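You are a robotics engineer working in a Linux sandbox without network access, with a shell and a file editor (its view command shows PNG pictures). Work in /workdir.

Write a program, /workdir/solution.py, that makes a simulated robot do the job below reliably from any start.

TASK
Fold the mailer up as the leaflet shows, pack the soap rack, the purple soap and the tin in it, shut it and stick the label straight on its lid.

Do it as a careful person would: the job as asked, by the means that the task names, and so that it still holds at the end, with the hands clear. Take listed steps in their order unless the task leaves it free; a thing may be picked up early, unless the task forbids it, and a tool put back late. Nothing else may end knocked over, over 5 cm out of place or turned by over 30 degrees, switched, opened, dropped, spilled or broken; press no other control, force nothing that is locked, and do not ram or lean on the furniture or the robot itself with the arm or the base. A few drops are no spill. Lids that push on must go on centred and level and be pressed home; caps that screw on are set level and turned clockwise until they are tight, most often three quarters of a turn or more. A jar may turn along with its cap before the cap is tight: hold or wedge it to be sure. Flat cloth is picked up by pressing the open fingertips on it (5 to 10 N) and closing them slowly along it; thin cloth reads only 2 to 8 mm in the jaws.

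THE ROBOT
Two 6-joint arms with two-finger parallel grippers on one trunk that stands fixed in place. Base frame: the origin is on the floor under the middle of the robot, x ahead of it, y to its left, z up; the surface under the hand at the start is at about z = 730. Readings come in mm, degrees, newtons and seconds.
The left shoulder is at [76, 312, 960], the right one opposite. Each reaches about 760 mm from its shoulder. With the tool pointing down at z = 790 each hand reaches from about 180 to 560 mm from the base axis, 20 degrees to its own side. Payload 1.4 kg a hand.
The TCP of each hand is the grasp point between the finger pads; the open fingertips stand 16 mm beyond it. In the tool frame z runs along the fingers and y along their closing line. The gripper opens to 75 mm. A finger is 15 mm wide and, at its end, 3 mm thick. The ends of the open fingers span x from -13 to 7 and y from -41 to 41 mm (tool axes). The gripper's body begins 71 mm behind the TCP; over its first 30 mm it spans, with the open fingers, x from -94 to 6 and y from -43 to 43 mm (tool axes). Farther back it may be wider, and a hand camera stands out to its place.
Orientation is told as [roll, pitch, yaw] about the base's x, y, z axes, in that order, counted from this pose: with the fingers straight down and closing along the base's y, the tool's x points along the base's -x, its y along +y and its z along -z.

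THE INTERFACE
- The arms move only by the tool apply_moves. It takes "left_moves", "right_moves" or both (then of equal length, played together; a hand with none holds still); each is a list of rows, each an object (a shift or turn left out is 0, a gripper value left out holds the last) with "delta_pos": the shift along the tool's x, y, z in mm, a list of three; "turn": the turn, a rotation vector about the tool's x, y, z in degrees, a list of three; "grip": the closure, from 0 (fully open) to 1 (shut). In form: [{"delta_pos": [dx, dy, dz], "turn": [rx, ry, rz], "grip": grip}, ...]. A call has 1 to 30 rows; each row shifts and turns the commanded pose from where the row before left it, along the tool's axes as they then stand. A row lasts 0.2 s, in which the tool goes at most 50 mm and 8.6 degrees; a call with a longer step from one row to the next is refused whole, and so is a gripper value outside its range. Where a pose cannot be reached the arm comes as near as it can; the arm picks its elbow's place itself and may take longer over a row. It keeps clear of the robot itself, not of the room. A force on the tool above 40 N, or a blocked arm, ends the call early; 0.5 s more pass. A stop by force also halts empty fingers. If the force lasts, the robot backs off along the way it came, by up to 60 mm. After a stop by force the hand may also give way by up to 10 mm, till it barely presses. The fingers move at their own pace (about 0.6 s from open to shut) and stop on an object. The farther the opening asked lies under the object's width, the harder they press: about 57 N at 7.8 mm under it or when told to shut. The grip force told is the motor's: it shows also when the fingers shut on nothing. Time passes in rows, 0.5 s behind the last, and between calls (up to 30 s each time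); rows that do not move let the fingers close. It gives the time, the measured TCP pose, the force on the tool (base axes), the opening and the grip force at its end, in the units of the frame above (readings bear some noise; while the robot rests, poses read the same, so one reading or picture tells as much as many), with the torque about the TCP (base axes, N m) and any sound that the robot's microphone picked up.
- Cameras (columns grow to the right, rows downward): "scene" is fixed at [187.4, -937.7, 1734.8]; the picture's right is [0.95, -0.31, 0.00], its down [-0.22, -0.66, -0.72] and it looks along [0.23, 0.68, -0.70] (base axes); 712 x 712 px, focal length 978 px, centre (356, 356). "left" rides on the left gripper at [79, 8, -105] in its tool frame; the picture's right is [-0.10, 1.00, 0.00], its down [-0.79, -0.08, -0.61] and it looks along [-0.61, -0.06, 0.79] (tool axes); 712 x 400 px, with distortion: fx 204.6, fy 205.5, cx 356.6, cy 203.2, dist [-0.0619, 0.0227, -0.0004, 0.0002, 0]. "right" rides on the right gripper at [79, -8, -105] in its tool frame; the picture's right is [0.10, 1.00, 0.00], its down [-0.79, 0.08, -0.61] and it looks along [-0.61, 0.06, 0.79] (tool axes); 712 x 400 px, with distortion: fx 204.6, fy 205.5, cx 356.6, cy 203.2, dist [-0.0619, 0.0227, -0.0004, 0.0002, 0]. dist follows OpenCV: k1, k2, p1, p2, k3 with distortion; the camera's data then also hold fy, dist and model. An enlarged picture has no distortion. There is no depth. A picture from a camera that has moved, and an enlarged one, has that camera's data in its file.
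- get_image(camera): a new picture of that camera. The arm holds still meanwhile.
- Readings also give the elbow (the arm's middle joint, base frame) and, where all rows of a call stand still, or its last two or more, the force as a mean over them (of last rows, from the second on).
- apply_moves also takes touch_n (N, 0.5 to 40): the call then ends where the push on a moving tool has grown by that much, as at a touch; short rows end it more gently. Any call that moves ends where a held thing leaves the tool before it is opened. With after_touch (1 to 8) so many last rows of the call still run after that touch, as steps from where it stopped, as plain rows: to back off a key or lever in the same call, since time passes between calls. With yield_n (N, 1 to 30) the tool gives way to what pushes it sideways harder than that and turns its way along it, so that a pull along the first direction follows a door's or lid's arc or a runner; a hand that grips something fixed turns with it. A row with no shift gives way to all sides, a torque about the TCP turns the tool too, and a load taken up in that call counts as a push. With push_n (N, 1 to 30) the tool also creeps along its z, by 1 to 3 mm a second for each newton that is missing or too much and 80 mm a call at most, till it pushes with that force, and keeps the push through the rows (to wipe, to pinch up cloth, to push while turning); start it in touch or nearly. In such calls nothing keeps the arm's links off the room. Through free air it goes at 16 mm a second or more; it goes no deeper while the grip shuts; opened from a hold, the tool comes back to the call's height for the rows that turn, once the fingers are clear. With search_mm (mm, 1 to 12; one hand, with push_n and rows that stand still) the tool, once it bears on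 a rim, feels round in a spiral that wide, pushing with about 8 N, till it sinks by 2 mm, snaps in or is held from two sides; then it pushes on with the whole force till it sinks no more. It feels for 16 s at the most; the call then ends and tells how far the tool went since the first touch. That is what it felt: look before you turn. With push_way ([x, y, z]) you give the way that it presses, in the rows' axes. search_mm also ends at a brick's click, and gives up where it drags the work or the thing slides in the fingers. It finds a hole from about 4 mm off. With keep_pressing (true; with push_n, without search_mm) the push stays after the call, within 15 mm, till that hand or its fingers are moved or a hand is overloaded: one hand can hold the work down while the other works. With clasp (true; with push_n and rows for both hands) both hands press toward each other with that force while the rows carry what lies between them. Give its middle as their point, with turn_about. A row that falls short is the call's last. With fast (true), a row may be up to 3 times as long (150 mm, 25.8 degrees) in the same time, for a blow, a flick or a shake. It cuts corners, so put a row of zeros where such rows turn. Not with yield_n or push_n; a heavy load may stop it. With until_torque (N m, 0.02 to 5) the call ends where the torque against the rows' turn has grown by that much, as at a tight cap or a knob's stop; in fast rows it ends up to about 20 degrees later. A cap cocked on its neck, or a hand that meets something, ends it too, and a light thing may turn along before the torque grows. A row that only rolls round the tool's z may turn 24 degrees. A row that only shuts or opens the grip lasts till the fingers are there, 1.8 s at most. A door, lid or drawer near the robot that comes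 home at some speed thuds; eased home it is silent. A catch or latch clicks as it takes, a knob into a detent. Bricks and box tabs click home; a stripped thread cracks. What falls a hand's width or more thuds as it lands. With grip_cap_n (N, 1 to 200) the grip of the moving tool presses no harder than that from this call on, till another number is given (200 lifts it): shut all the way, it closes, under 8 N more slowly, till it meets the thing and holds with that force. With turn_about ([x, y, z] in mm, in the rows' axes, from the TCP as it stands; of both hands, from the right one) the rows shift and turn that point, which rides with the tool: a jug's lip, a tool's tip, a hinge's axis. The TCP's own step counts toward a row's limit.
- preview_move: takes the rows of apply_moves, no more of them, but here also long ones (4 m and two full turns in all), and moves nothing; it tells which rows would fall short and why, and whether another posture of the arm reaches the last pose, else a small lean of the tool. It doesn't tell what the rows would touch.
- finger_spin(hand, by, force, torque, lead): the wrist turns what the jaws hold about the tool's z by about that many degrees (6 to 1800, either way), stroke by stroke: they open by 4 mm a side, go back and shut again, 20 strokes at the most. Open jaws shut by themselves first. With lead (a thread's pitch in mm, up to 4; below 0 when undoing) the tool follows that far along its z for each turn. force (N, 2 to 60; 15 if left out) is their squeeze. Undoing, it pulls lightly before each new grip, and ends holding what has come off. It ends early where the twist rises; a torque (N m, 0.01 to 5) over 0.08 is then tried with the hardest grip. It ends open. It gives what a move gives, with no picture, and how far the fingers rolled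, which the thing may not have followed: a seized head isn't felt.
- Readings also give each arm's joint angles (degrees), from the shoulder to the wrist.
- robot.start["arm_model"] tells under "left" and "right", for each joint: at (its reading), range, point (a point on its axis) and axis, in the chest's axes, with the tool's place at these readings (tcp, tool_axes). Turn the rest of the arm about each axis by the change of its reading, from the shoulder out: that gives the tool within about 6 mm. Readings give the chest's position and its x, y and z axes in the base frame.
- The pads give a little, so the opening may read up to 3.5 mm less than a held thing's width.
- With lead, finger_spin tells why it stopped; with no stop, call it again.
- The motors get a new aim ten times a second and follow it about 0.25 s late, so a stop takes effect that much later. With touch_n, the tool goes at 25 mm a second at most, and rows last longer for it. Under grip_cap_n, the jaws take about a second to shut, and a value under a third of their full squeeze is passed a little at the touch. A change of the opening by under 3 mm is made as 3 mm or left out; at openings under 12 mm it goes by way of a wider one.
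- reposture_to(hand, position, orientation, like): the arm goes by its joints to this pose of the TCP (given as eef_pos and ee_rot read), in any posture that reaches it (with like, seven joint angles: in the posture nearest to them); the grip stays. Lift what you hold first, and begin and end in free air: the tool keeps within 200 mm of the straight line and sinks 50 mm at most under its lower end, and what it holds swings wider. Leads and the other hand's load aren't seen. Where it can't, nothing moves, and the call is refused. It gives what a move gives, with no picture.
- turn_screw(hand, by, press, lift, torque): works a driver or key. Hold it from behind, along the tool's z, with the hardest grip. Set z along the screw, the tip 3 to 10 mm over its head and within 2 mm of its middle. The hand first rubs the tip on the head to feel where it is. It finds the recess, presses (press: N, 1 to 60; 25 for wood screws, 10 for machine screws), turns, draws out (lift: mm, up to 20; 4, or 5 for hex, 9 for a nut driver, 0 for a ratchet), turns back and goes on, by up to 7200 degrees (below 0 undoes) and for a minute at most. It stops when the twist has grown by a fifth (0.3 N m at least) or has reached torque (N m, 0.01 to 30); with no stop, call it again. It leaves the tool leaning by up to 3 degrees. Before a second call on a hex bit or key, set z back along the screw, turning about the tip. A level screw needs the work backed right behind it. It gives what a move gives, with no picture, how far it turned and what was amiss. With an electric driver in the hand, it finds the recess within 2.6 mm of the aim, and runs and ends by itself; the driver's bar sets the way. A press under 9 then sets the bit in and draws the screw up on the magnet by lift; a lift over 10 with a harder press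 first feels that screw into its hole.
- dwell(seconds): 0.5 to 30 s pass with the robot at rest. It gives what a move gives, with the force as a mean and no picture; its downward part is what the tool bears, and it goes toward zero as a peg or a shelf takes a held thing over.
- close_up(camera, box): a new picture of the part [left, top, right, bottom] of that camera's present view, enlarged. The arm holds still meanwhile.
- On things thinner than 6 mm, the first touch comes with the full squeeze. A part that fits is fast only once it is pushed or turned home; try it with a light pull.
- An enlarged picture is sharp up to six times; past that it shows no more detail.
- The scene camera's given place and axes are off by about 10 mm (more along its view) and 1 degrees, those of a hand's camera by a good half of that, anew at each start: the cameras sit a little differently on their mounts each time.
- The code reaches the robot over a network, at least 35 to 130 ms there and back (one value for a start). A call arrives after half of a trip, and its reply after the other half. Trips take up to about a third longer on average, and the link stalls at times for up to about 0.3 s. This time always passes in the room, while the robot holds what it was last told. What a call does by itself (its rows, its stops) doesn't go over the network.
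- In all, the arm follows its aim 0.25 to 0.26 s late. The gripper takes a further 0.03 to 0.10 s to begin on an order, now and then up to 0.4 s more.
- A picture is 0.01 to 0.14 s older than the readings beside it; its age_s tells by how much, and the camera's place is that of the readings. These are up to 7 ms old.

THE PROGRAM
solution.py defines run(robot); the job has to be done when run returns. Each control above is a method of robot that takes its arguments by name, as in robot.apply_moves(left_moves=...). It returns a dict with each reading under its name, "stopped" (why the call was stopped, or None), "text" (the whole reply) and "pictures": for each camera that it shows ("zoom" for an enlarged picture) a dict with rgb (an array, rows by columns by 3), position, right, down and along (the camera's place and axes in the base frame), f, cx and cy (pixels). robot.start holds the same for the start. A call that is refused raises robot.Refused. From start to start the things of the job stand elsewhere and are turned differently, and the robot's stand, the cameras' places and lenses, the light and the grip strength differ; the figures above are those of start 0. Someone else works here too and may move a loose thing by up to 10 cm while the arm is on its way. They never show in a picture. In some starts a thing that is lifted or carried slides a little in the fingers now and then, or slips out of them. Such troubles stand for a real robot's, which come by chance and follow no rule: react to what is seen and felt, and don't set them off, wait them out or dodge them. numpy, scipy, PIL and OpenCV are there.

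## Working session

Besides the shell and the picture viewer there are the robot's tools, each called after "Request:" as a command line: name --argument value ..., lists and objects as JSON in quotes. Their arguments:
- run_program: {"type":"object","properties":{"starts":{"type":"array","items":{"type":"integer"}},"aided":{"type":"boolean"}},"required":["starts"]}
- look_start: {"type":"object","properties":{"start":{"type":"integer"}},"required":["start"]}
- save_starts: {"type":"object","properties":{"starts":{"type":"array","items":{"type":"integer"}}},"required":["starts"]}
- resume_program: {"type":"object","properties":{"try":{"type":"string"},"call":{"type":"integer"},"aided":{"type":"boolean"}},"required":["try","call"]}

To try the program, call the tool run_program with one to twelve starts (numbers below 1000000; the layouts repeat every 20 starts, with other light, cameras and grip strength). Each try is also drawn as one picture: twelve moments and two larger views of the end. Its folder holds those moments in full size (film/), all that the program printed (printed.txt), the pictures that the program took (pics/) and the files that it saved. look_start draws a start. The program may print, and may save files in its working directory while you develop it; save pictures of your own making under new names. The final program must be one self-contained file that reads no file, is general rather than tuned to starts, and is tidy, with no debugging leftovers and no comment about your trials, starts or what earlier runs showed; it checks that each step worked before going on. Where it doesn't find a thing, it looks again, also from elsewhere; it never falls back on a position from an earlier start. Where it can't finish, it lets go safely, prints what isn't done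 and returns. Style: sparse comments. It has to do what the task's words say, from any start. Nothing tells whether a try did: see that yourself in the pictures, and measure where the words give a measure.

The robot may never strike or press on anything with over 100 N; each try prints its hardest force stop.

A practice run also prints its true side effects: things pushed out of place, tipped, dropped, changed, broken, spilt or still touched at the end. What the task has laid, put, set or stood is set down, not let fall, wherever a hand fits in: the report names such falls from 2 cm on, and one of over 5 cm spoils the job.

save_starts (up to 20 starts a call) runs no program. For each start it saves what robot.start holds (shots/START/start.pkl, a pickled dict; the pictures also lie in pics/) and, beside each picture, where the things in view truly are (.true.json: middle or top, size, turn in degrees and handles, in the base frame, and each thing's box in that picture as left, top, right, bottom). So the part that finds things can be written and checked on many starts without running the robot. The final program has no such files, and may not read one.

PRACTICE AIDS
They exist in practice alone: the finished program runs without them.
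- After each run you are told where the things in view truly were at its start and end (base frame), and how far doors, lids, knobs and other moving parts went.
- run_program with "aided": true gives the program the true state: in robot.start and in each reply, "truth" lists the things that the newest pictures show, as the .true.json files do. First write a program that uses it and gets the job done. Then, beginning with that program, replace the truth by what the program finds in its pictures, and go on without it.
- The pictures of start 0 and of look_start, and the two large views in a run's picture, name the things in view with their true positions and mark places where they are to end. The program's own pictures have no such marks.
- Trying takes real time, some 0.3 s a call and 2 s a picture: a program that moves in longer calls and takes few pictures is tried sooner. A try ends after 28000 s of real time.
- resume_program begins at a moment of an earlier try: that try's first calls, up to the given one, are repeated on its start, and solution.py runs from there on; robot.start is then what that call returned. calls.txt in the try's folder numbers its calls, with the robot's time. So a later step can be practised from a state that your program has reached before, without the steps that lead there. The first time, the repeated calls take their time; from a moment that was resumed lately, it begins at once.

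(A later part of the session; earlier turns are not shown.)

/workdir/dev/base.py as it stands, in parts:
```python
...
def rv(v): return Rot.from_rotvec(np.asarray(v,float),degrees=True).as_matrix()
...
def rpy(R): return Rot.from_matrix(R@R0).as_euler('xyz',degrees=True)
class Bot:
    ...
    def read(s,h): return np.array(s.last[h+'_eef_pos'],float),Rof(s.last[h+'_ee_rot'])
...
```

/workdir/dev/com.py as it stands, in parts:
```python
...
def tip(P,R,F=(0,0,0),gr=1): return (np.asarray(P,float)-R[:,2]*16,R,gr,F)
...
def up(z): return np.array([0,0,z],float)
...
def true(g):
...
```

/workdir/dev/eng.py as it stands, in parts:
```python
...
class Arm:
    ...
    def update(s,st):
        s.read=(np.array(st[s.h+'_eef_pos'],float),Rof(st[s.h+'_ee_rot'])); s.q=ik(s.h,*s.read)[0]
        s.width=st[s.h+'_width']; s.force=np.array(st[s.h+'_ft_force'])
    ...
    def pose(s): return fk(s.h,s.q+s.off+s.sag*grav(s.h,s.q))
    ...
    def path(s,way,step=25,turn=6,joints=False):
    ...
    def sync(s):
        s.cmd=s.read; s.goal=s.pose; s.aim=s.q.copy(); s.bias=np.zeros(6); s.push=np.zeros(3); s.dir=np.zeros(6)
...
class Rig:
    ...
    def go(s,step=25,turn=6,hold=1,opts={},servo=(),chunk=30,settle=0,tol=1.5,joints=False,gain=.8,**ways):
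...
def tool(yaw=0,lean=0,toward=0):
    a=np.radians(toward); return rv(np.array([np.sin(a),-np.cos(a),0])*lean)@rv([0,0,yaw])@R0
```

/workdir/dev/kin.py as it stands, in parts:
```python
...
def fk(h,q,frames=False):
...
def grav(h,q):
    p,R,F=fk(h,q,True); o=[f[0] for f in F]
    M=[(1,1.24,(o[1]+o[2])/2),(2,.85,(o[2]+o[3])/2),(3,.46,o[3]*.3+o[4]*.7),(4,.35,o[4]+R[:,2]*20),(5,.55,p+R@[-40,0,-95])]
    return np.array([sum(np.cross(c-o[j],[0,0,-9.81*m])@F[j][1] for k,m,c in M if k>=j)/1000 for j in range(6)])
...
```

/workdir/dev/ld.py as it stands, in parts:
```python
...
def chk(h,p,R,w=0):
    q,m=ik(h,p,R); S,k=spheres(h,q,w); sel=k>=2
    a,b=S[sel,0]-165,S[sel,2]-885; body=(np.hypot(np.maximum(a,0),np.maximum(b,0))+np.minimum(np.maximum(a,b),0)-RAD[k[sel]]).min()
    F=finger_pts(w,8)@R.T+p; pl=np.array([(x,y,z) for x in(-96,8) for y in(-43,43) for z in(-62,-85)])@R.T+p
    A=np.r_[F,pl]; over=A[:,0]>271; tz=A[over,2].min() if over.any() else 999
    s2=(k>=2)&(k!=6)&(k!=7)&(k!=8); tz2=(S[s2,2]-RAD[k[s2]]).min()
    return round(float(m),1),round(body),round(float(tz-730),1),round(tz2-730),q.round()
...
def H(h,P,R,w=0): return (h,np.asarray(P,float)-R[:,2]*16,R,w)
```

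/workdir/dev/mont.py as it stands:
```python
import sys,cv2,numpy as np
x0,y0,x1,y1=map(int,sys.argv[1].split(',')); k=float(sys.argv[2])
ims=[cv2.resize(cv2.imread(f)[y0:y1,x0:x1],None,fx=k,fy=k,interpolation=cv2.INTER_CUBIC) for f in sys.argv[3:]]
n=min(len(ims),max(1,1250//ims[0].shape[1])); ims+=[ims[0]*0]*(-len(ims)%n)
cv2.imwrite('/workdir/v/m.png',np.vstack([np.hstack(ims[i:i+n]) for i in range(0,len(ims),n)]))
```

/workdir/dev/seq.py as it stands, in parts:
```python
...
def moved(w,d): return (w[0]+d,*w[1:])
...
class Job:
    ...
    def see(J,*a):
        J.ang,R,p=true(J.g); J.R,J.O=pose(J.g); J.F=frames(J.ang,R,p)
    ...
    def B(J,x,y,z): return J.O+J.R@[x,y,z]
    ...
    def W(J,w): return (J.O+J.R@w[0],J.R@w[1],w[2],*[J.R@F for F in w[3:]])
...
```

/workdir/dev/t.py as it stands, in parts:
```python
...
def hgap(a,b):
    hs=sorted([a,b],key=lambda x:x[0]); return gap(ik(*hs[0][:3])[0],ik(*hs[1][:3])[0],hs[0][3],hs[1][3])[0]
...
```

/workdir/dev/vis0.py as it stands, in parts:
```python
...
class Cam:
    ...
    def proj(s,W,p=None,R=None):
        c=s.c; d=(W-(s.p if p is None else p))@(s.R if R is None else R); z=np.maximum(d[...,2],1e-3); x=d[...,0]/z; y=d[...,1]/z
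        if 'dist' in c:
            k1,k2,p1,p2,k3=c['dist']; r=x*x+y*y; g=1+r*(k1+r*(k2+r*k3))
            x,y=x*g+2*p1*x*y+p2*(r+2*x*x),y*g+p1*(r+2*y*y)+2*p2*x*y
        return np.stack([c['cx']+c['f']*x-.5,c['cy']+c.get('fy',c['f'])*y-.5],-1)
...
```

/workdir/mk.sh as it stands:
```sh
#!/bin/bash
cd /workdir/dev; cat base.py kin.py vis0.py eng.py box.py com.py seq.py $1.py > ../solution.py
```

Request:
resume_program --try "058_start1" --call 383 --aided true

```text
start 1: the program ran to its end; ended at 634 s after 11 calls; force stops 0; side effects: none; picture: runs/059_start1/film.png
truly, at the start (base frame, mm): mailer middle [452.0, -55.0, 731.0], turned -89.0 degrees; soap rack middle [564.0, 272.0, 750.0], turned -83.0 degrees; mailer inside top [456.0, -55.0, 733.0], turned -89.0 degrees; purple soap middle [397.0, 243.0, 750.0], turned -76.0 degrees; tin middle [480.0, 258.0, 750.0], turned -90.0 degrees; label middle [453.0, -390.0, 806.0], turned -90.0 degrees; mailer right front ear middle [375.0, -157.0, 731.0], turned to -0.0 degrees (shut 90.0, open 0.0); mailer front wall middle [372.0, -57.0, 731.0], turned to -0.0 degrees (shut 90.0, open 0.0); mailer right outer wall middle [454.0, -173.0, 731.0], turned to -0.0 degrees (shut 90.0, open 0.0); mailer right wall top middle [455.0, -211.0, 731.0], turned to -0.0 degrees (shut 90.0, open 0.0); mailer left front ear middle [371.0, 43.0, 731.0], turned to -0.0 degrees (shut 90.0, open 0.0); mailer right inner wall middle [456.0, -248.0, 731.0], turned to -0.0 degrees (shut 90.0, open 0.0); mailer right back ear middle [532.0, -154.0, 731.0], turned to 0.0 degrees (shut 90.0, open 0.0); mailer back wall middle [532.0, -54.0, 731.0], turned to -0.0 degrees (shut 90.0, open 0.0); mailer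 left outer wall middle [449.0, 63.0, 731.0], turned to -0.0 degrees (shut 90.0, open 0.0); mailer left wall top middle [449.0, 100.0, 731.0], turned to 0.0 degrees (shut 90.0, open 0.0)
truly, at the end (base frame, mm): mailer middle [381.0, 44.0, 731.0], turned -104.0 degrees; soap rack middle [386.0, 41.0, 741.0], turned -15.0 degrees; purple soap middle [387.0, 40.0, 757.0], turned -14.0 degrees; tin middle [386.0, 43.0, 774.0], turned -24.0 degrees; label middle [453.0, -390.0, 806.0], turned -90.0 degrees; mailer lid middle [382.0, 44.0, 799.0], turned to 91.1 degrees (shut 90.0, open 0.0); mailer tuck flap middle [340.0, 55.0, 766.0], turned to 88.6 degrees (shut 90.0, open 0.0); mailer left wall top middle [401.0, 122.0, 801.0], turned to 88.4 degrees (shut 90.0, open 0.0); mailer front wall middle [337.0, 55.0, 766.0], turned to 89.3 degrees (shut 90.0, open 0.0); mailer right wall top middle [361.0, -34.0, 800.0], turned to 94.5 degrees (shut 90.0, open 0.0); mailer left lid wing middle [402.0, 113.0, 774.0], turned to 90.9 degrees (shut 90.0, open 0.0); mailer right lid wing middle [366.0, -27.0, 774.0], turned to 89.1 degrees (shut 90.0, open 0.0); mailer back wall middle [425.0, 33.0, 766.0], turned to 91.1 degrees (shut 90.0, open 0.0); label feeder middle [490.0, -390.0, 767.0], turned -90.0 degrees; mailer left outer wall middle [402.0, 125.0, 766.0], turned to 89.6 degrees (shut 90.0, open 0.0); mailer right inner wall middle [362.0, -30.0, 766.0], turned to 84.9 degrees (shut 90.0, open 0.0)
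truly, parts that move: mailer right front ear turns from 90 (shut) to 0 (open) degrees: -0 at the start, -0 to -0 on the way, -0 at the end; mailer front wall turns from 90 (shut) to 0 (open) degrees: -0 at the start, -0 to 90.3 on the way, 89.3 at the end; mailer right outer wall turns from 90 (shut) to 0 (open) degrees: -0 at the start, -0 to 89.6 on the way, 89.6 at the end; mailer right wall top turns from 90 (shut) to 0 (open) degrees: -0 at the start, -0 to 94.5 on the way, 94.5 at the end; mailer left front ear turns from 90 (shut) to 0 (open) degrees: -0 at the start, -0 to -0 on the way, -0 at the end; mailer right inner wall turns from 90 (shut) to 0 (open) degrees: -0 at the start, -0 to 84.9 on the way, 84.9 at the end; mailer right back ear turns from 90 (shut) to 0 (open) degrees: 0 at the start, 0 to 89.4 on the way, 89.4 at the end; mailer back wall turns from 90 (shut) to 0 (open) degrees: -0 at the start, -0 to 91.2 on the way, 91.1 at the end
```

```bash
cd /workdir && python3 dev/mont.py 0,0,712,400 0.85 runs/059_start1/pics/*zoom.png
```

```text
(no output)
```

View /workdir/v/m.png

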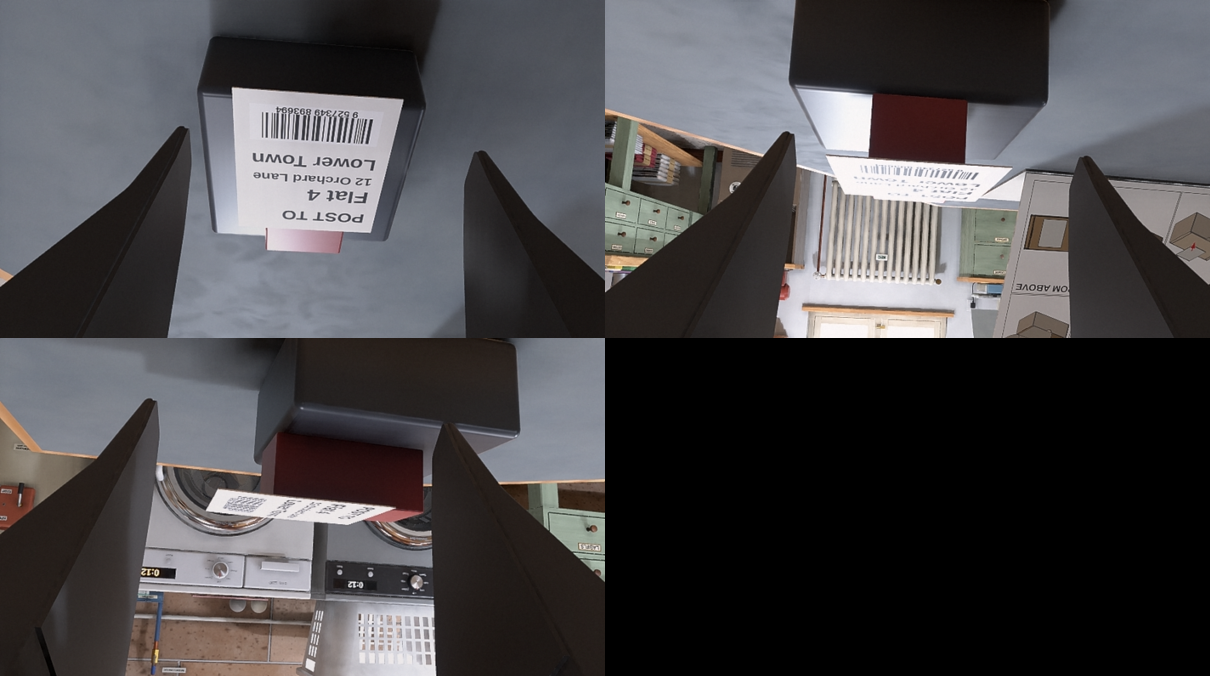

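```bash
cd /workdir && cat > dev/t2.py <<'E'
exec(open('/workdir/dev/t.py').read().split('def test')[0])
def LT(head,pitch,flip):
    return rv([0,0,head])@tool(90*flip,90-pitch,0)
for flip in (1,-1):
 for pitch in (15,25,32,40):
  out=[]
  for head in (-40,-20,0,20,40,60):
    T=LT(head,pitch,flip); m=[]
    for x,y,yaw in ((431,-385,13),(431,-400,-12),(465,-390,0)):
        R=rv([0,0,yaw]); P=np.array([x,y,805.5])+R@[-28,0,0]
        for d in (0,35): c=chk(*H('right',P-R@T[:,2]*d,R@T,20)); m.append(min(c[0],c[1]))
    pl=[]
    for O,yaw in (((385,44),-14),((430,-40),0)):
        R=rv([0,0,yaw]); k=[]
        for z,d in ((78,0),(110,0),(85,30)): c=chk(*H('right',np.array([*O,730])+R@[-28,-21,z]-R@T[:,2]*d,R@T,20)); k.append(min(c[0],c[1]))
        pl.append(round(min(k)))
    out.append((head,round(min(m)),*pl))
  print(flip,pitch,out)
E
python3 dev/t2.py
```

```text
1 15 [(-40, -32, -95, -2), (-20, -55, -31, 14), (0, -51, -39, -17), (20, -43, -43, -30), (40, -45, -43, -29), (60, -49, -43, -13)]
1 25 [(-40, 6, -74, 16), (-20, -16, -19, 24), (0, -13, -6, 14), (20, -38, -18, 6), (40, -48, -17, 5), (60, -59, -1, 11)]
1 32 [(-40, 9, -60, 22), (-20, 0, -2, 31), (0, 1, 18, 38), (20, -37, 3, 25), (40, -54, 3, 16), (60, -60, 20, 8)]
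1 40 [(-40, 15, -44, 26), (-20, 7, 7, 39), (0, 0, 38, 47), (20, -35, 29, 31), (40, -60, 29, 22), (60, -60, 30, 6)]
-1 15 [(-40, -55, -49, -26), (-20, -52, -43, -38), (0, -44, -62, -28), (20, -23, -43, -28), (40, 13, -38, -14), (60, -22, -20, 9)]
-1 25 [(-40, -16, -39, -42), (-20, -13, -29, -41), (0, -5, -57, -1), (20, 15, -11, 10), (40, 23, -5, 14), (60, -4, 2, 29)]
-1 32 [(-40, -13, -22, -48), (-20, 0, -37, -41), (0, 4, -54, -4), (20, 18, -15, 15), (40, 30, 7, 19), (60, 6, 11, 32)]
-1 40 [(-40, -14, -19, -54), (-20, 7, -44, -40), (0, 10, -52, -7), (20, 23, -17, 18), (40, 38, 10, 25), (60, 14, 28, 38)]
```

```bash
cd /workdir && cat > dev/t2.py <<'E'
exec(open('/workdir/dev/t.py').read().split('def test')[0])
def LT(head,pitch,flip):
    return rv([0,pitch,0])@rv([0,0,head])@tool(90*flip,90,0)
for flip in (-1,):
 for pitch in (0,15,25,32,40,48):
  out=[]
  for head in (15,25,35,45,55,70):
    T=LT(head,pitch,flip); m=[]
    for x,y,yaw in ((431,-385,13),(431,-400,-12),(465,-390,0)):
        R=rv([0,0,yaw]); P=np.array([x,y,805.5])+R@[-28,0,0]
        for d in (0,25): c=chk(*H('right',P-R@[d,0,0],R@T,20)); m.append(min(c[0],c[1],c[3]))
    pl=[]
    for O,yaw in (((385,44),-14),((450,-20),0),((450,-60),10)):
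        R=rv([0,0,yaw]); k=[]
        for z,d in ((78,0),(110,0),(85,20)): c=chk(*H('right',np.array([*O,730])+R@[-28-d,-21,z],R@T,20)); k.append(min(c[0],c[1],c[3]))
        pl.append(round(min(k)))
    out.append((head,round(min(m)),*pl))
  print(flip,pitch,out)
E
python3 dev/t2.py
```

```text
-1 0 [(15, -61, -83, -39, -46), (25, -47, -77, -40, -42), (35, -35, -66, -38, -36), (45, -35, -52, -34, -29), (55, -45, -38, -28, -22), (70, -62, -34, -17, -10)]
-1 15 [(15, -43, -46, -17, -19), (25, -37, -45, -16, -17), (35, -15, -51, -17, -12), (45, 4, -49, -15, -6), (55, -20, -32, -12, 2), (70, -54, -27, -5, 12)]
-1 25 [(15, -2, -27, 10, 5), (25, 0, -27, 4, 5), (35, 14, -28, 0, 8), (45, 15, -38, 0, 13), (55, -9, -27, 1, 19), (70, -49, -22, 3, 13)]
-1 32 [(15, 14, -28, 7, 18), (25, 22, -16, 11, 21), (35, 24, -8, 13, 22), (45, 19, -22, 10, 26), (55, -4, -23, 10, 29), (70, -46, -18, 9, 13)]
-1 40 [(15, 18, -31, 4, 20), (25, 26, -21, 8, 24), (35, 30, -13, 11, 27), (45, 21, -8, 13, 30), (55, -1, -17, 14, 30), (70, -44, -15, 12, 14)]
-1 48 [(15, 24, -33, 2, 19), (25, 32, -25, 6, 23), (35, 36, -18, 9, 27), (45, 21, -14, 11, 30), (55, 0, -11, 12, 30), (70, -42, -11, 9, 14)]
```

```bash
cd /workdir && sed -i 's/for flip in (-1,)/for flip in (1,)/; s/(15,25,35,45,55,70)/(-35,-25,-15,-8,0)/; s/(0,15,25,32,40,48)/(25,30,35,40,45)/; s/((450,-20),0),((450,-60),10)/((400,40),-10),((420,20),-5)/; s/(0,25)/(0,18)/' dev/t2.py && python3 dev/t2.py; python3 - <<'E'
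import json,glob
o=[]
for s in range(20):
    for f in glob.glob('/workdir/shots/%d/**/*scene*.true.json'%s,recursive=True):
        d=json.load(open(f)); d=d if isinstance(d,list) else d.get('things',d)
        o+=[(s,*x['centre'][:2],x['yaw']+90) for x in d if x['name']=='label']
print(o)
E
```

```text
1 25 [(-35, -22, -64, -51, -24), (-25, -25, -27, -20, 17), (-15, -22, 4, 16, 22), (-8, -14, -5, 4, 17), (0, -14, -15, -6, 8)]
1 30 [(-35, -9, -60, -46, -21), (-25, -11, -23, -17, 18), (-15, -6, 9, 25, 27), (-8, 3, 8, 16, 28), (0, 4, 1, 8, 21)]
1 35 [(-35, 4, -56, -44, -19), (-25, 4, -21, -14, 18), (-15, 3, 12, 25, 32), (-8, 4, 23, 30, 34), (0, 2, 18, 25, 36)]
1 40 [(-35, 10, -54, -42, -18), (-25, 6, -19, -14, 16), (-15, 5, 12, 24, 36), (-8, 7, 31, 38, 39), (0, 1, 34, 40, 42)]
1 45 [(-35, 12, -54, -43, -18), (-25, 9, -18, -14, 14), (-15, 8, 12, 22, 38), (-8, 7, 29, 39, 43), (0, 1, 44, 44, 47)]
[(0, 437.0, -395.0, 3.0), (1, 453.0, -390.0, 0.0), (2, 453.0, -390.0, 0.0), (3, 436.0, -388.0, -4.0), (4, 431.0, -389.0, -7.0), (5, 442.0, -396.0, 2.0), (6, 457.0, -390.0, -4.0), (7, 451.0, -395.0, 2.0), (8, 437.0, -385.0, -10.0), (9, 453.0, -390.0, 0.0), (10, 453.0, -390.0, 0.0), (11, 453.0, -390.0, 0.0), (12, 453.0, -390.0, 0.0), (13, 433.0, -399.0, 8.0), (14, 453.0, -390.0, 0.0), (15, 453.0, -390.0, 0.0), (16, 451.0, -392.0, 2.0), (17, 453.0, -390.0, 0.0), (18, 465.0, -386.0, -12.0), (19, 463.0, -400.0, 13.0)]
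```

```bash
cd /workdir && cat > dev/e44.py <<'E'
def LT(pitch,head=-8): return rv([0,pitch,0])@rv([0,0,head])@tool(90,90,0)
def lab(J,tag):
    x=[x for x in J.g.last['truth'] if x['name']=='label']; A=J.Rr
    print(tag,*[[x[0][k] for k in ('centre','size','yaw','tilt','foot_top_z')]] if x else [],'tip',(A.pose[0]+A.pose[1][:,2]*16).round(),'w',A.width,'F',A.force.round())
def zoom(J,cam,P,d=90):
    c=Cam(J.r.get_image(camera=cam)['pictures'][cam]); u,v=c.proj(np.array(P,float)); J.r.close_up(camera=cam,box=[max(0,int(u-d)),max(0,int(v-d*.56)),int(u+d),int(v+d*.56)])
def run(robot):
    J=Job(robot); J.see(); C=np.array([453,-390,805.5]); T=LT(38); g=1-32/75
    P=lambda x,z,gr: tip(C+[x,0,z],T,gr=gr)
    J.go(left=[J.W(tip([-10,130,110],tool(80,-10,90),gr=1))])
    J.go(joints=True,right=[P(-52,30,g)]); J.go(servo=['right'],settle=2,right=[P(-52,0,g)]); J.go(step=6,servo=['right'],settle=2,right=[P(-27,0,g)]); lab(J,'at')
    J.go(hold=4,servo=['right'],gain=0,right=[P(-27,0,1)]); lab(J,'shut'); zoom(J,'scene',C,50)
    for x,z in ((-26,8),(-23,18),(-18,30),(-12,45),(-12,70)): J.go(step=5,right=[P(x,z,1)]); lab(J,(x,z))
    zoom(J,'scene',C+up(40),50)
    w=J.W(tip([-27,-21,135],T)); J.go(joints=True,right=[w]); J.go(servo=['right'],settle=2,right=[w]); lab(J,'over'); zoom(J,'left',J.B(0,-21,100)); zoom(J,'scene',J.B(0,-21,100),60)
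E
./mk.sh e44; python3 - <<'E'
exec(open('/workdir/dev/t.py').read().split('def test')[0])
R=rv([0,0,-14]);O=np.array([381,44,730.]); w=tip([-10,130,110],tool(80,-10,90)); print(chk('left',O+R@w[0],R@w[1],0), (R@w[1]).round(2))
w=tip([-10,130,110],tool(80,10,-90)); print(chk('left',O+R@w[0],R@w[1],0))
E
```

```text
(35.8, 206, 109.7, 187, array([  9.,  28., 100.,  52.,  80.,  75.])) [[-0.4 -0.9 -0. ]
 [-0.9  0.4 -0.2]
 [ 0.2 -0.  -1. ]]
(35.8, 206, 109.7, 187, array([  9.,  28., 100.,  52.,  80.,  75.]))
```

```bash
cd /workdir && sed -i 's/J.go(left=\[J.W(tip(\[-10,130,110\],tool(80,-10,90),gr=1))\])/J.go(joints=True,left=[J.W(tip([-10,130,130],tool(-80,30,-90),gr=0))]); J.go(left=[J.W(tip([-10,120,90],tool(-80,30,-90),gr=0))])/' dev/e44.py && ./mk.sh e44 && python3 - <<'E'
exec(open('/workdir/dev/t.py').read().split('def test')[0])
R=rv([0,0,-14]);O=np.array([381,44,730.]); w=tip([-10,120,90],tool(-80,30,-90)); print(chk('left',O+R@w[0],R@w[1],0))
E
```

```text
(37.5, 203, 86.5, 151, array([ 14.,  29., 102.,  49.,  60., -81.]))
```

Request:
resume_program --try "058_start1" --call 383 --aided true

```text
start 1: the program crashed; ended at 624 s after 2 calls; force stops 0; side effects: none; picture: runs/060_start1/film.png
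truly, at the start (base frame, mm): mailer middle [452.0, -55.0, 731.0], turned -89.0 degrees; soap rack middle [564.0, 272.0, 750.0], turned -83.0 degrees; mailer inside top [456.0, -55.0, 733.0], turned -89.0 degrees; purple soap middle [397.0, 243.0, 750.0], turned -76.0 degrees; tin middle [480.0, 258.0, 750.0], turned -90.0 degrees; label middle [453.0, -390.0, 806.0], turned -90.0 degrees; mailer right front ear middle [375.0, -157.0, 731.0], turned to -0.0 degrees (shut 90.0, open 0.0); mailer front wall middle [372.0, -57.0, 731.0], turned to -0.0 degrees (shut 90.0, open 0.0); mailer right outer wall middle [454.0, -173.0, 731.0], turned to -0.0 degrees (shut 90.0, open 0.0); mailer right wall top middle [455.0, -211.0, 731.0], turned to -0.0 degrees (shut 90.0, open 0.0); mailer left front ear middle [371.0, 43.0, 731.0], turned to -0.0 degrees (shut 90.0, open 0.0); mailer right inner wall middle [456.0, -248.0, 731.0], turned to -0.0 degrees (shut 90.0, open 0.0); mailer right back ear middle [532.0, -154.0, 731.0], turned to 0.0 degrees (shut 90.0, open 0.0); mailer back wall middle [532.0, -54.0, 731.0], turned to -0.0 degrees (shut 90.0, open 0.0); mailer left outer wall middle [449.0, 63.0, 731.0], turned to -0.0 degrees (shut 90.0, open 0.0); mailer left wall top middle [449.0, 100.0, 731.0], turned to 0.0 degrees (shut 90.0, open 0.0)
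truly, at the end (base frame, mm): label middle [453.0, -390.0, 806.0], turned -90.0 degrees; mailer lid middle [382.0, 44.0, 799.0], turned to 91.1 degrees (shut 90.0, open 0.0); mailer tuck flap middle [340.0, 55.0, 766.0], turned to 88.6 degrees (shut 90.0, open 0.0); mailer left wall top middle [401.0, 122.0, 801.0], turned to 88.4 degrees (shut 90.0, open 0.0); mailer front wall middle [337.0, 55.0, 766.0], turned to 89.3 degrees (shut 90.0, open 0.0); mailer right wall top middle [361.0, -34.0, 800.0], turned to 94.5 degrees (shut 90.0, open 0.0); mailer left lid wing middle [402.0, 113.0, 774.0], turned to 90.9 degrees (shut 90.0, open 0.0); mailer right lid wing middle [366.0, -27.0, 774.0], turned to 89.1 degrees (shut 90.0, open 0.0); mailer back wall middle [425.0, 33.0, 766.0], turned to 91.1 degrees (shut 90.0, open 0.0); mailer left inner wall middle [400.0, 118.0, 767.0], turned to 91.0 degrees (shut 90.0, open 0.0); mailer left outer wall middle [402.0, 125.0, 766.0], turned to 89.6 degrees (shut 90.0, open 0.0); mailer right inner wall middle [362.0, -30.0, 766.0], turned to 84.9 degrees (shut 90.0, open 0.0); mailer right front ear middle [336.0, -27.0, 765.0], turned to 89.4 degrees (shut 90.0, open 0.0); mailer right outer wall middle [361.0, -37.0, 766.0], turned to 89.6 degrees (shut 90.0, open 0.0); order board middle [480.0, 258.0, 736.0], turned -80.0 degrees; label feeder middle [490.0, -390.0, 767.0], turned -90.0 degrees
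truly, parts that move: mailer right front ear turns from 90 (shut) to 0 (open) degrees: -0 at the start, -0 to 89.4 on the way, 89.4 at the end; mailer front wall turns from 90 (shut) to 0 (open) degrees: -0 at the start, -0 to 89.3 on the way, 89.3 at the end; mailer right outer wall turns from 90 (shut) to 0 (open) degrees: -0 at the start, -0 to 89.6 on the way, 89.6 at the end; mailer right wall top turns from 90 (shut) to 0 (open) degrees: -0 at the start, -0 to 94.5 on the way, 94.5 at the end; mailer left front ear turns from 90 (shut) to 0 (open) degrees: -0 at the start, -0 to -0 on the way, -0 at the end; mailer right inner wall turns from 90 (shut) to 0 (open) degrees: -0 at the start, -0 to 84.9 on the way, 84.9 at the end; mailer right back ear turns from 90 (shut) to 0 (open) degrees: 0 at the start, 0 to 0 on the way, 0 at the end; mailer back wall turns from 90 (shut) to 0 (open) degrees: -0 at the start, -0 to 91.1 on the way, 91.1 at the end
Traceback (most recent call last):
  File "solution.py", line 477, in run
    J=Job(robot); J.see(); C=np.array([453,-390,805.5]); T=LT(38); g=1-32/75
  File "solution.py", line 309, in __init__
    J.grasp={'left':('LLW',160,107,-96,-1),'right':('FW',-100,-45,32,1)}; J.see()
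                                                                          ~~~~~^^
  File "solution.py", line 311, in see
    J.ang,R,p=true(J.g); J.R,J.O=pose(J.g); J.F=frames(J.ang,R,p)
              ~~~~^^^^^
  File "solution.py", line 277, in true
    m=T['mailer']; R=rv([0,0,m['yaw']+90])
      ~^^^^^^^^^^
KeyError: 'mailer'
```

```bash
cd /workdir && python3 dev/mont.py 0,0,712,400 0.85 runs/060_start1/pics/*zoom.png
```

```text
[ WARN:0@0.008] global loadsave.cpp:275 findDecoder imread_('runs/060_start1/pics/*zoom.png'): can't open/read file: check file path/integrity
Traceback (most recent call last):
  File "/workdir/dev/mont.py", line 3, in <module>
    ims=[cv2.resize(cv2.imread(f)[y0:y1,x0:x1],None,fx=k,fy=k,interpolation=cv2.INTER_CUBIC) for f in sys.argv[3:]]
                    ~~~~~~~~~~~~~^^^^^^^^^^^^^
TypeError: 'NoneType' object is not subscriptable
```

View /workdir/v/m.png

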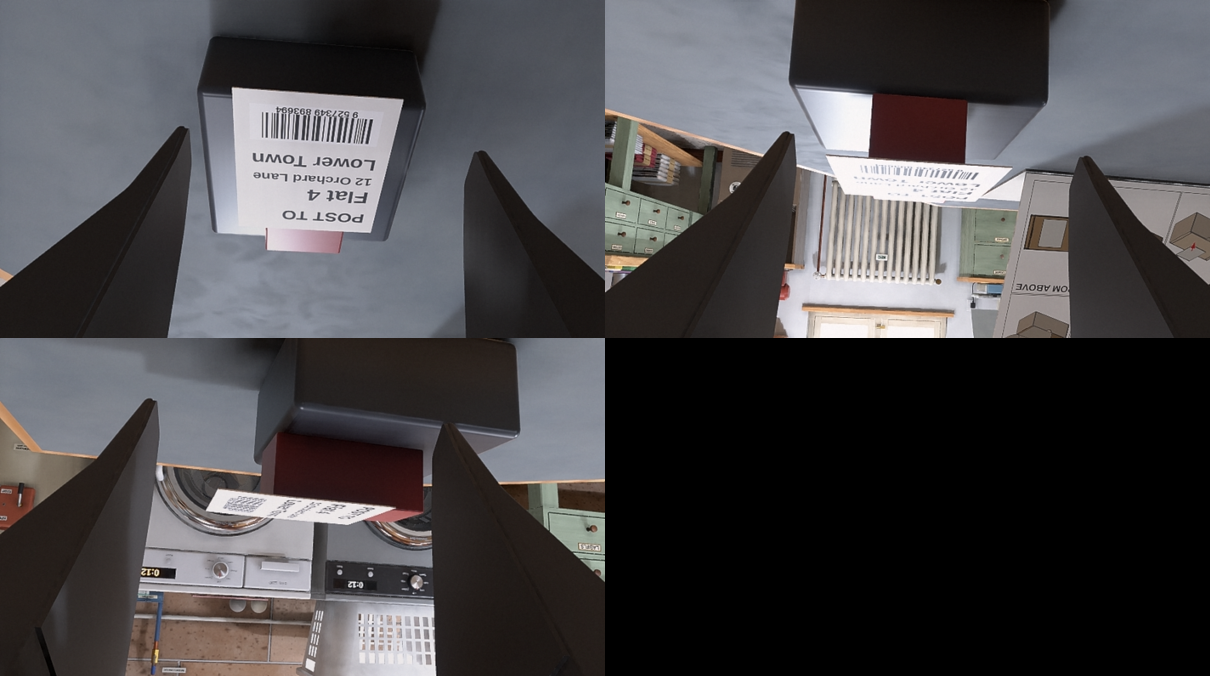

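```bash
cd /workdir && python3 - <<'E'
s=open('dev/e44.py').read()
s=s.replace("J=Job(robot); J.see(); ","Job.see=lambda J:None; J=Job(robot); J.R,J.O=rv([0,0,-14]),np.array([381,44,730.]); ")
open('dev/e44.py','w').write(s)
E
./mk.sh e44
```

```text
(no output)
```

Request:
resume_program --try "058_start1" --call 383 --aided true

```text
start 1: the program ran to its end; ended at 661 s after 29 calls; force stops 0; side effects: sp label is still touched; picture: runs/061_start1/film.png
truly, at the start (base frame, mm): mailer middle [452.0, -55.0, 731.0], turned -89.0 degrees; soap rack middle [564.0, 272.0, 750.0], turned -83.0 degrees; mailer inside top [456.0, -55.0, 733.0], turned -89.0 degrees; purple soap middle [397.0, 243.0, 750.0], turned -76.0 degrees; tin middle [480.0, 258.0, 750.0], turned -90.0 degrees; label middle [453.0, -390.0, 806.0], turned -90.0 degrees; mailer right front ear middle [375.0, -157.0, 731.0], turned to -0.0 degrees (shut 90.0, open 0.0); mailer front wall middle [372.0, -57.0, 731.0], turned to -0.0 degrees (shut 90.0, open 0.0); mailer right outer wall middle [454.0, -173.0, 731.0], turned to -0.0 degrees (shut 90.0, open 0.0); mailer right wall top middle [455.0, -211.0, 731.0], turned to -0.0 degrees (shut 90.0, open 0.0); mailer left front ear middle [371.0, 43.0, 731.0], turned to -0.0 degrees (shut 90.0, open 0.0); mailer right inner wall middle [456.0, -248.0, 731.0], turned to -0.0 degrees (shut 90.0, open 0.0); mailer right back ear middle [532.0, -154.0, 731.0], turned to 0.0 degrees (shut 90.0, open 0.0); mailer back wall middle [532.0, -54.0, 731.0], turned to -0.0 degrees (shut 90.0, open 0.0); mailer left outer wall middle [449.0, 63.0, 731.0], turned to -0.0 degrees (shut 90.0, open 0.0); mailer left wall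 top middle [449.0, 100.0, 731.0], turned to 0.0 degrees (shut 90.0, open 0.0)
truly, at the end (base frame, mm): mailer middle [381.0, 44.0, 731.0], turned -104.0 degrees; label middle [368.0, 21.0, 844.0], turned -104.0 degrees; mailer left wall top middle [401.0, 122.0, 801.0], turned to 88.4 degrees (shut 90.0, open 0.0); mailer left outer wall middle [402.0, 125.0, 766.0], turned to 89.6 degrees (shut 90.0, open 0.0); mailer left lid wing middle [402.0, 113.0, 774.0], turned to 90.9 degrees (shut 90.0, open 0.0); mailer lid middle [382.0, 44.0, 799.0], turned to 91.1 degrees (shut 90.0, open 0.0); mailer right wall top middle [361.0, -34.0, 800.0], turned to 94.5 degrees (shut 90.0, open 0.0); mailer tuck flap middle [340.0, 55.0, 766.0], turned to 88.6 degrees (shut 90.0, open 0.0); mailer front wall middle [337.0, 55.0, 766.0], turned to 89.3 degrees (shut 90.0, open 0.0); mailer right lid wing middle [366.0, -27.0, 774.0], turned to 89.1 degrees (shut 90.0, open 0.0); mailer right front ear middle [336.0, -27.0, 765.0], turned to 89.4 degrees (shut 90.0, open 0.0); mailer right inner wall middle [362.0, -30.0, 766.0], turned to 84.9 degrees (shut 90.0, open 0.0); mailer right outer wall middle [361.0, -37.0, 766.0], turned to 89.6 degrees (shut 90.0, open 0.0); mailer back wall middle [425.0, 33.0, 766.0], turned to 91.1 degrees (shut 90.0, open 0.0); order board middle [480.0, 258.0, 736.0], turned -80.0 degrees
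truly, parts that move: mailer right front ear turns from 90 (shut) to 0 (open) degrees: -0 at the start, -0 to 89.4 on the way, 89.4 at the end; mailer front wall turns from 90 (shut) to 0 (open) degrees: -0 at the start, -0 to 89.3 on the way, 89.3 at the end; mailer right outer wall turns from 90 (shut) to 0 (open) degrees: -0 at the start, -0 to 89.6 on the way, 89.6 at the end; mailer right wall top turns from 90 (shut) to 0 (open) degrees: -0 at the start, -0 to 94.5 on the way, 94.5 at the end; mailer left front ear turns from 90 (shut) to 0 (open) degrees: -0 at the start, -0 to -0 on the way, -0 at the end; mailer right inner wall turns from 90 (shut) to 0 (open) degrees: -0 at the start, -0 to 84.9 on the way, 84.9 at the end; mailer right back ear turns from 90 (shut) to 0 (open) degrees: 0 at the start, 0 to 0 on the way, 0 at the end; mailer back wall turns from 90 (shut) to 0 (open) degrees: -0 at the start, -0 to 91.1 on the way, 91.1 at the end
at [[453.0, -390.0, 806.0], [60.0, 75.0, 0.0], -90.0, 0, [805.0, 806.0]] tip [ 428. -390.  807.] w 31.9 F [-3.  0.  2.]
shut [[459.0, -390.0, 812.0], [60.0, 75.0, 0.0], -90.0, 0, [805.0, 820.0]] tip [ 432. -391.  815.] w 0.3 F [1. 0. 4.]
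(-26, 8) [[458.0, -390.0, 813.0], [60.0, 75.0, 0.0], -90.0, 0, [805.0, 821.0]] tip [ 431. -391.  816.] w 0.3 F [-1. -0. -5.]
(-23, 18) [[460.0, -390.0, 818.0], [60.0, 75.0, 0.0], -90.0, 19, [805.0, 831.0]] tip [ 434. -391.  826.] w 0.3 F [ 0. -0. -6.]
(-18, 30) [[462.0, -390.0, 824.0], [60.0, 75.0, 0.0], -90.0, 28, [805.0, 842.0]] tip [ 438. -391.  837.] w 0.3 F [-0. -0. -5.]
(-12, 45) [[464.0, -391.0, 833.0], [60.0, 75.0, 0.0], -90.0, 41, [808.0, 857.0]] tip [ 443. -391.  852.] w 0.3 F [-1. -0. -4.]
(-12, 70) [[464.0, -391.0, 858.0], [60.0, 75.0, 0.0], -90.0, 42, [833.0, 883.0]] tip [ 443. -390.  876.] w 0.3 F [-0. -1. -4.]
over [[369.0, 23.0, 843.0], [60.0, 75.0, 0.0], -104.0, 41, [818.0, 868.0]] tip [350.  31. 866.] w 0.3 F [ 2.  8. -1.]
```

```bash
cd /workdir && python3 dev/mont.py 0,0,712,400 0.85 runs/061_start1/pics/*zoom.png
```

```text
Traceback (most recent call last):
  File "/workdir/dev/mont.py", line 5, in <module>
    cv2.imwrite('/workdir/v/m.png',np.vstack([np.hstack(ims[i:i+n]) for i in range(0,len(ims),n)]))
                                              ~~~~~~~~~^^^^^^^^^^^^
ValueError: all the input array dimensions except for the concatenation axis must match exactly, but along dimension 0, the array at index 0 has size 338 and the array at index 1 has size 340
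```

View /workdir/v/m.png

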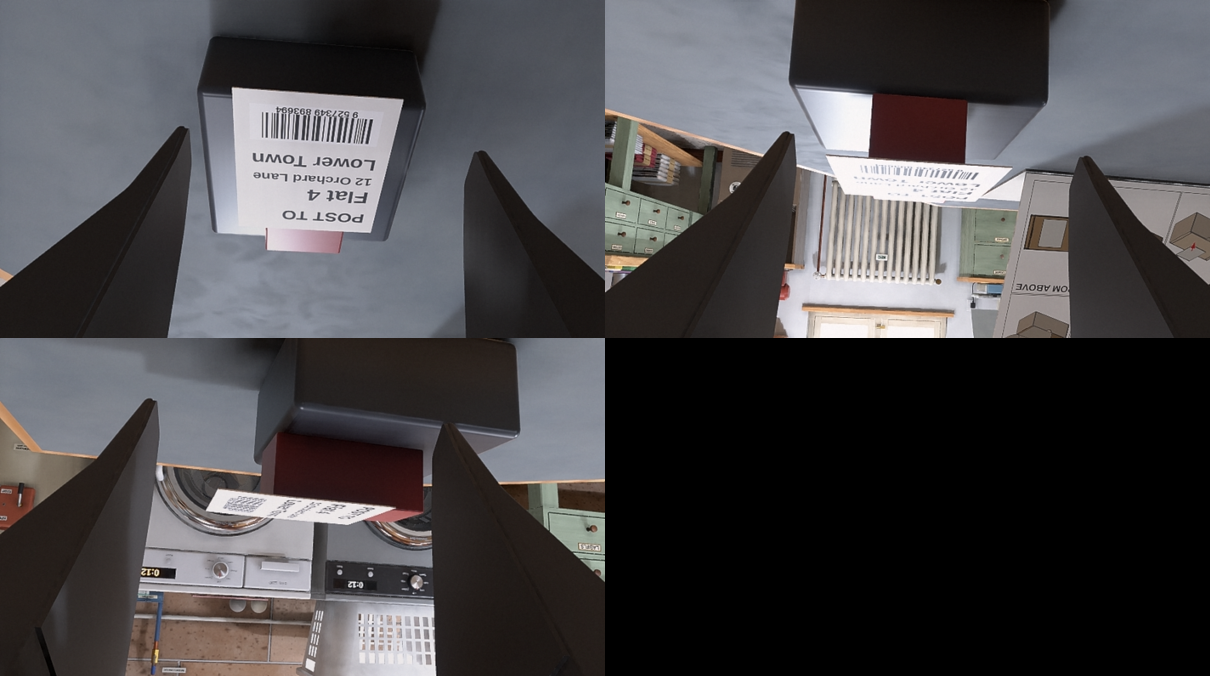

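```bash
cd /workdir && cat > dev/mont.py <<'E'
import sys,cv2,numpy as np,os
if os.path.exists('/workdir/v/m.png'): os.remove('/workdir/v/m.png')
x0,y0,x1,y1=map(int,sys.argv[1].split(',')); k=float(sys.argv[2]); sz=(int((x1-x0)*k),int((y1-y0)*k))
ims=[cv2.resize(cv2.imread(f)[y0:y1,x0:x1],sz,interpolation=cv2.INTER_CUBIC if k>1 else cv2.INTER_AREA) for f in sys.argv[3:]]
n=min(len(ims),max(1,1250//sz[0])); ims+=[ims[0]*0]*(-len(ims)%n)
cv2.imwrite('/workdir/v/m.png',np.vstack([np.hstack(ims[i:i+n]) for i in range(0,len(ims),n)]))
E
python3 dev/mont.py 0,0,712,400 0.7 runs/061_start1/pics/*zoom.png; tail -8 runs/061_start1/calls.txt | tr '\n' ' '
```

```text
405 657.6 s apply_moves 406 658.6 s apply_moves 407 659.5 s apply_moves 408 660.3 s apply_moves 409 660.3 s get_image 410 660.4 s close_up 411 660.5 s get_image 412 660.5 s close_up 
```

View /workdir/v/m.png

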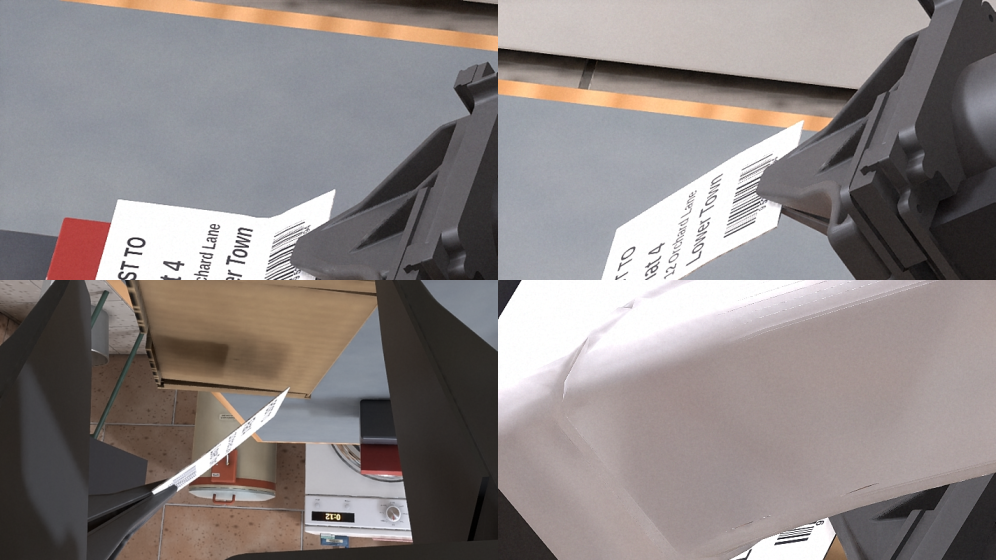

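```bash
cd /workdir
cat > dev/e45.py <<'E'
def LT(pitch,head=-8): return rv([0,pitch,0])@rv([0,0,head])@tool(90,90,0)
def lab(J,tag):
    x=[x for x in J.g.last['truth'] if x['name']=='label']; A=J.Rr; m=[x for x in J.g.last['truth'] if x['name']=='mailer']
    print(tag,*[((np.array(x[0]['centre'])-J.O)@J.R).round(),[x[0][k] for k in ('yaw','tilt','foot_top_z')]] if x else [],'tip',((A.pose[0]+A.pose[1][:,2]*16-J.O)@J.R).round(),'w',A.width,'F',A.force.round(),*[k['centre'] for k in m])
def zoom(J,cam,P,d=90):
    c=Cam(J.r.get_image(camera=cam)['pictures'][cam]); u,v=c.proj(np.array(P,float)); J.r.close_up(camera=cam,box=[max(0,int(u-d)),max(0,int(v-d*.56)),int(u+d),int(v+d*.56)])
def run(robot):
    Job.see=lambda J:None; J=Job(robot); J.R,J.O=rv([0,0,-14]),np.array([381,44,730.]); T=LT(38); J.Rr.grip=1
    P=lambda x,z,gr=1: J.W(tip([x,-21,z],T,gr=gr))
    for x,z in ((-10,130),(-10,118),(-15,108),(-20,98),(-24,88)): J.go(step=5,servo=['right'],settle=1,right=[P(x,z)]); lab(J,(x,z))
    zoom(J,'left',J.B(0,-21,80)); TL=tool(-20,30,-110); Q=lambda x,y,z,f=0:J.W(tip([x,y,z],TL,up(-f)))
    J.go(left=[Q(20,60,130)]); J.go(servo=['left'],settle=2,left=[Q(20,-21,90)]); J.go(step=5,hold=2,servo=['left'],gain=0,left=[Q(20,-21,73),Q(20,-21,72,6)]); lab(J,'pressed')
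    J.go(step=5,hold=2,servo=['left'],gain=0,left=[Q(0,-21,72,6)]); lab(J,'wiped')
    J.go(hold=3,right=[P(-24,88,.85)]); lab(J,'open')
    for x,z in ((-30,86),(-38,84),(-50,84),(-65,95)): J.go(step=4,right=[P(x,z,.85)]); lab(J,(x,z))
    zoom(J,'right',J.B(-10,-21,72)); J.go(right=[moved(P(-70,140,0),[0,-100,0])])
    J.go(step=5,hold=2,servo=['left'],gain=0,left=[Q(-32,-21,72,6)]); lab(J,'wiped'); J.go(left=[Q(-32,-21,72),Q(-32,0,130),Q(0,160,160)]); lab(J,'end'); zoom(J,'scene',J.B(0,-21,72),70)
E
./mk.sh e45; python3 - <<'E'
exec(open('/workdir/dev/t.py').read().split('def test')[0])
R=rv([0,0,-14]);O=np.array([381,44,730.])
r=H('right',O+R@[-24,-21,88],R@rv([0,38,0])@rv([0,0,-8])@tool(90,90,0))
for a in ((-20,30,-110),(20,30,-110),(60,30,-110),(-60,30,-110),(0,35,-130),(40,35,-130)):
  print(a,[(chk(*l)[0],round(hgap(l,r))) for l in [H('left',O+R@[x,-21,72],R@tool(*a)) for x in (20,0)]])
E
```

```text
(-20, 30, -110) [(24.3, 13), (29.3, 2)]
(20, 30, -110) [(26.1, 34), (30.8, 20)]
(60, 30, -110) [(31.0, 38), (35.1, 20)]
(-60, 30, -110) [(27.0, 37), (31.4, 19)]
(0, 35, -130) [(-10.9, -24), (4.3, 8)]
(40, 35, -130) [(1.9, 11), (9.7, 22)]
```

```bash
cd /workdir && sed -i 's/TL=tool(-20,30,-110)/TL=tool(-60,30,-110)/' dev/e45.py && ./mk.sh e45
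```

```text
(no output)
```

Request:
resume_program --try "061_start1" --call 408 --aided true

```text
start 1: the program crashed; ended at 660 s after 1 calls; force stops 0; side effects: sp label is still touched; picture: runs/062_start1/film.png
truly, at the start (base frame, mm): mailer middle [452.0, -55.0, 731.0], turned -89.0 degrees; soap rack middle [564.0, 272.0, 750.0], turned -83.0 degrees; mailer inside top [456.0, -55.0, 733.0], turned -89.0 degrees; purple soap middle [397.0, 243.0, 750.0], turned -76.0 degrees; tin middle [480.0, 258.0, 750.0], turned -90.0 degrees; label middle [453.0, -390.0, 806.0], turned -90.0 degrees; mailer right front ear middle [375.0, -157.0, 731.0], turned to -0.0 degrees (shut 90.0, open 0.0); mailer front wall middle [372.0, -57.0, 731.0], turned to -0.0 degrees (shut 90.0, open 0.0); mailer right outer wall middle [454.0, -173.0, 731.0], turned to -0.0 degrees (shut 90.0, open 0.0); mailer right wall top middle [455.0, -211.0, 731.0], turned to -0.0 degrees (shut 90.0, open 0.0); mailer left front ear middle [371.0, 43.0, 731.0], turned to -0.0 degrees (shut 90.0, open 0.0); mailer right inner wall middle [456.0, -248.0, 731.0], turned to -0.0 degrees (shut 90.0, open 0.0); mailer right back ear middle [532.0, -154.0, 731.0], turned to 0.0 degrees (shut 90.0, open 0.0); mailer back wall middle [532.0, -54.0, 731.0], turned to -0.0 degrees (shut 90.0, open 0.0); mailer left outer wall middle [449.0, 63.0, 731.0], turned to -0.0 degrees (shut 90.0, open 0.0); mailer left wall top middle [449.0, 100.0, 731.0], turned to 0.0 degrees (shut 90.0, open 0.0)
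truly, at the end (base frame, mm): mailer middle [381.0, 44.0, 731.0], turned -104.0 degrees; label middle [368.0, 21.0, 843.0], turned -104.0 degrees; mailer left wall top middle [401.0, 122.0, 801.0], turned to 88.4 degrees (shut 90.0, open 0.0); mailer left outer wall middle [402.0, 125.0, 766.0], turned to 89.6 degrees (shut 90.0, open 0.0); mailer lid middle [382.0, 44.0, 799.0], turned to 91.1 degrees (shut 90.0, open 0.0); mailer left inner wall middle [400.0, 118.0, 767.0], turned to 91.0 degrees (shut 90.0, open 0.0); mailer right wall top middle [361.0, -34.0, 800.0], turned to 94.5 degrees (shut 90.0, open 0.0); mailer tuck flap middle [340.0, 55.0, 766.0], turned to 88.6 degrees (shut 90.0, open 0.0); mailer front wall middle [337.0, 55.0, 766.0], turned to 89.3 degrees (shut 90.0, open 0.0); mailer right lid wing middle [366.0, -27.0, 774.0], turned to 89.1 degrees (shut 90.0, open 0.0); mailer right front ear middle [336.0, -27.0, 765.0], turned to 89.4 degrees (shut 90.0, open 0.0); mailer right inner wall middle [362.0, -30.0, 766.0], turned to 84.9 degrees (shut 90.0, open 0.0); mailer right outer wall middle [361.0, -37.0, 766.0], turned to 89.6 degrees (shut 90.0, open 0.0); mailer back wall middle [425.0, 33.0, 766.0], turned to 91.1 degrees (shut 90.0, open 0.0); order board middle [480.0, 258.0, 736.0], turned -80.0 degrees
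truly, parts that move: mailer right front ear turns from 90 (shut) to 0 (open) degrees: -0 at the start, -0 to 89.4 on the way, 89.4 at the end; mailer front wall turns from 90 (shut) to 0 (open) degrees: -0 at the start, -0 to 89.3 on the way, 89.3 at the end; mailer right outer wall turns from 90 (shut) to 0 (open) degrees: -0 at the start, -0 to 89.6 on the way, 89.6 at the end; mailer right wall top turns from 90 (shut) to 0 (open) degrees: -0 at the start, -0 to 94.5 on the way, 94.5 at the end; mailer left front ear turns from 90 (shut) to 0 (open) degrees: -0 at the start, -0 to -0 on the way, -0 at the end; mailer right inner wall turns from 90 (shut) to 0 (open) degrees: -0 at the start, -0 to 84.9 on the way, 84.9 at the end; mailer right back ear turns from 90 (shut) to 0 (open) degrees: 0 at the start, 0 to 0 on the way, 0 at the end; mailer back wall turns from 90 (shut) to 0 (open) degrees: -0 at the start, -0 to 91.1 on the way, 91.1 at the end
Traceback (most recent call last):
  File "solution.py", line 477, in run
    Job.see=lambda J:None; J=Job(robot); J.R,J.O=rv([0,0,-14]),np.array([381,44,730.]); T=LT(38); J.Rr.grip=1
                             ~~~^^^^^^^
  File "solution.py", line 308, in __init__
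    J.r=robot; J.g,J.L,J.Rr,_=setup(robot); J.arm=J.g.arm; J.go=J.g.go; J.say=J.g.say; J.edge=273; J.holder='right'
                              ~~~~~^^^^^^^
  File "solution.py", line 251, in setup
    c=a.read; g.last=robot.reposture_to(hand=a.h,position=a.read[0].tolist(),orientation=rpy(a.read[1]).tolist()); a.update(g.last); a.sync(); a.cmd=c
                     ~~~~~~~~~~~~~~~~~~^^^^^^^^^^^^^^^^^^^^^^^^^^^^^^^^^^^^^^^^^^^^^^^^^^^^^^^^^^^^^^^^^^^^^^^^^^
Refused: it found no way there; nothing moved
```

```bash
cd /workdir && python3 dev/mont.py 0,0,712,400 0.58 runs/062_start1/pics/*zoom.png
```

```text
[ WARN:0@0.009] global loadsave.cpp:275 findDecoder imread_('runs/062_start1/pics/*zoom.png'): can't open/read file: check file path/integrity
Traceback (most recent call last):
  File "/workdir/dev/mont.py", line 4, in <module>
    ims=[cv2.resize(cv2.imread(f)[y0:y1,x0:x1],sz,interpolation=cv2.INTER_CUBIC if k>1 else cv2.INTER_AREA) for f in sys.argv[3:]]
                    ~~~~~~~~~~~~~^^^^^^^^^^^^^
TypeError: 'NoneType' object is not subscriptable
```

View /workdir/v/m.png

```text
The path /workdir/v/m.png does not exist. Please provide a valid path.
```

```bash
cd /workdir && python3 - <<'E'
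s=open('dev/com.py').read()
s=s.replace("""            c=a.read; g.last=robot.reposture_to(hand=a.h,position=a.read[0].tolist(),orientation=rpy(a.read[1]).tolist()); a.update(g.last); a.sync(); a.cmd=c""",
"""            c=a.read
            try: g.last=robot.reposture_to(hand=a.h,position=a.read[0].tolist(),orientation=rpy(a.read[1]).tolist())
            except robot.Refused: print('no resync',a.h); c=fk(a.h,a.q-np.array([0,.013,.1,0,.7,0])*grav(a.h,a.q))
            a.update(g.last); a.sync(); a.cmd=c""")
open('dev/com.py','w').write(s)
E
./mk.sh e45
```

```text
(no output)
```

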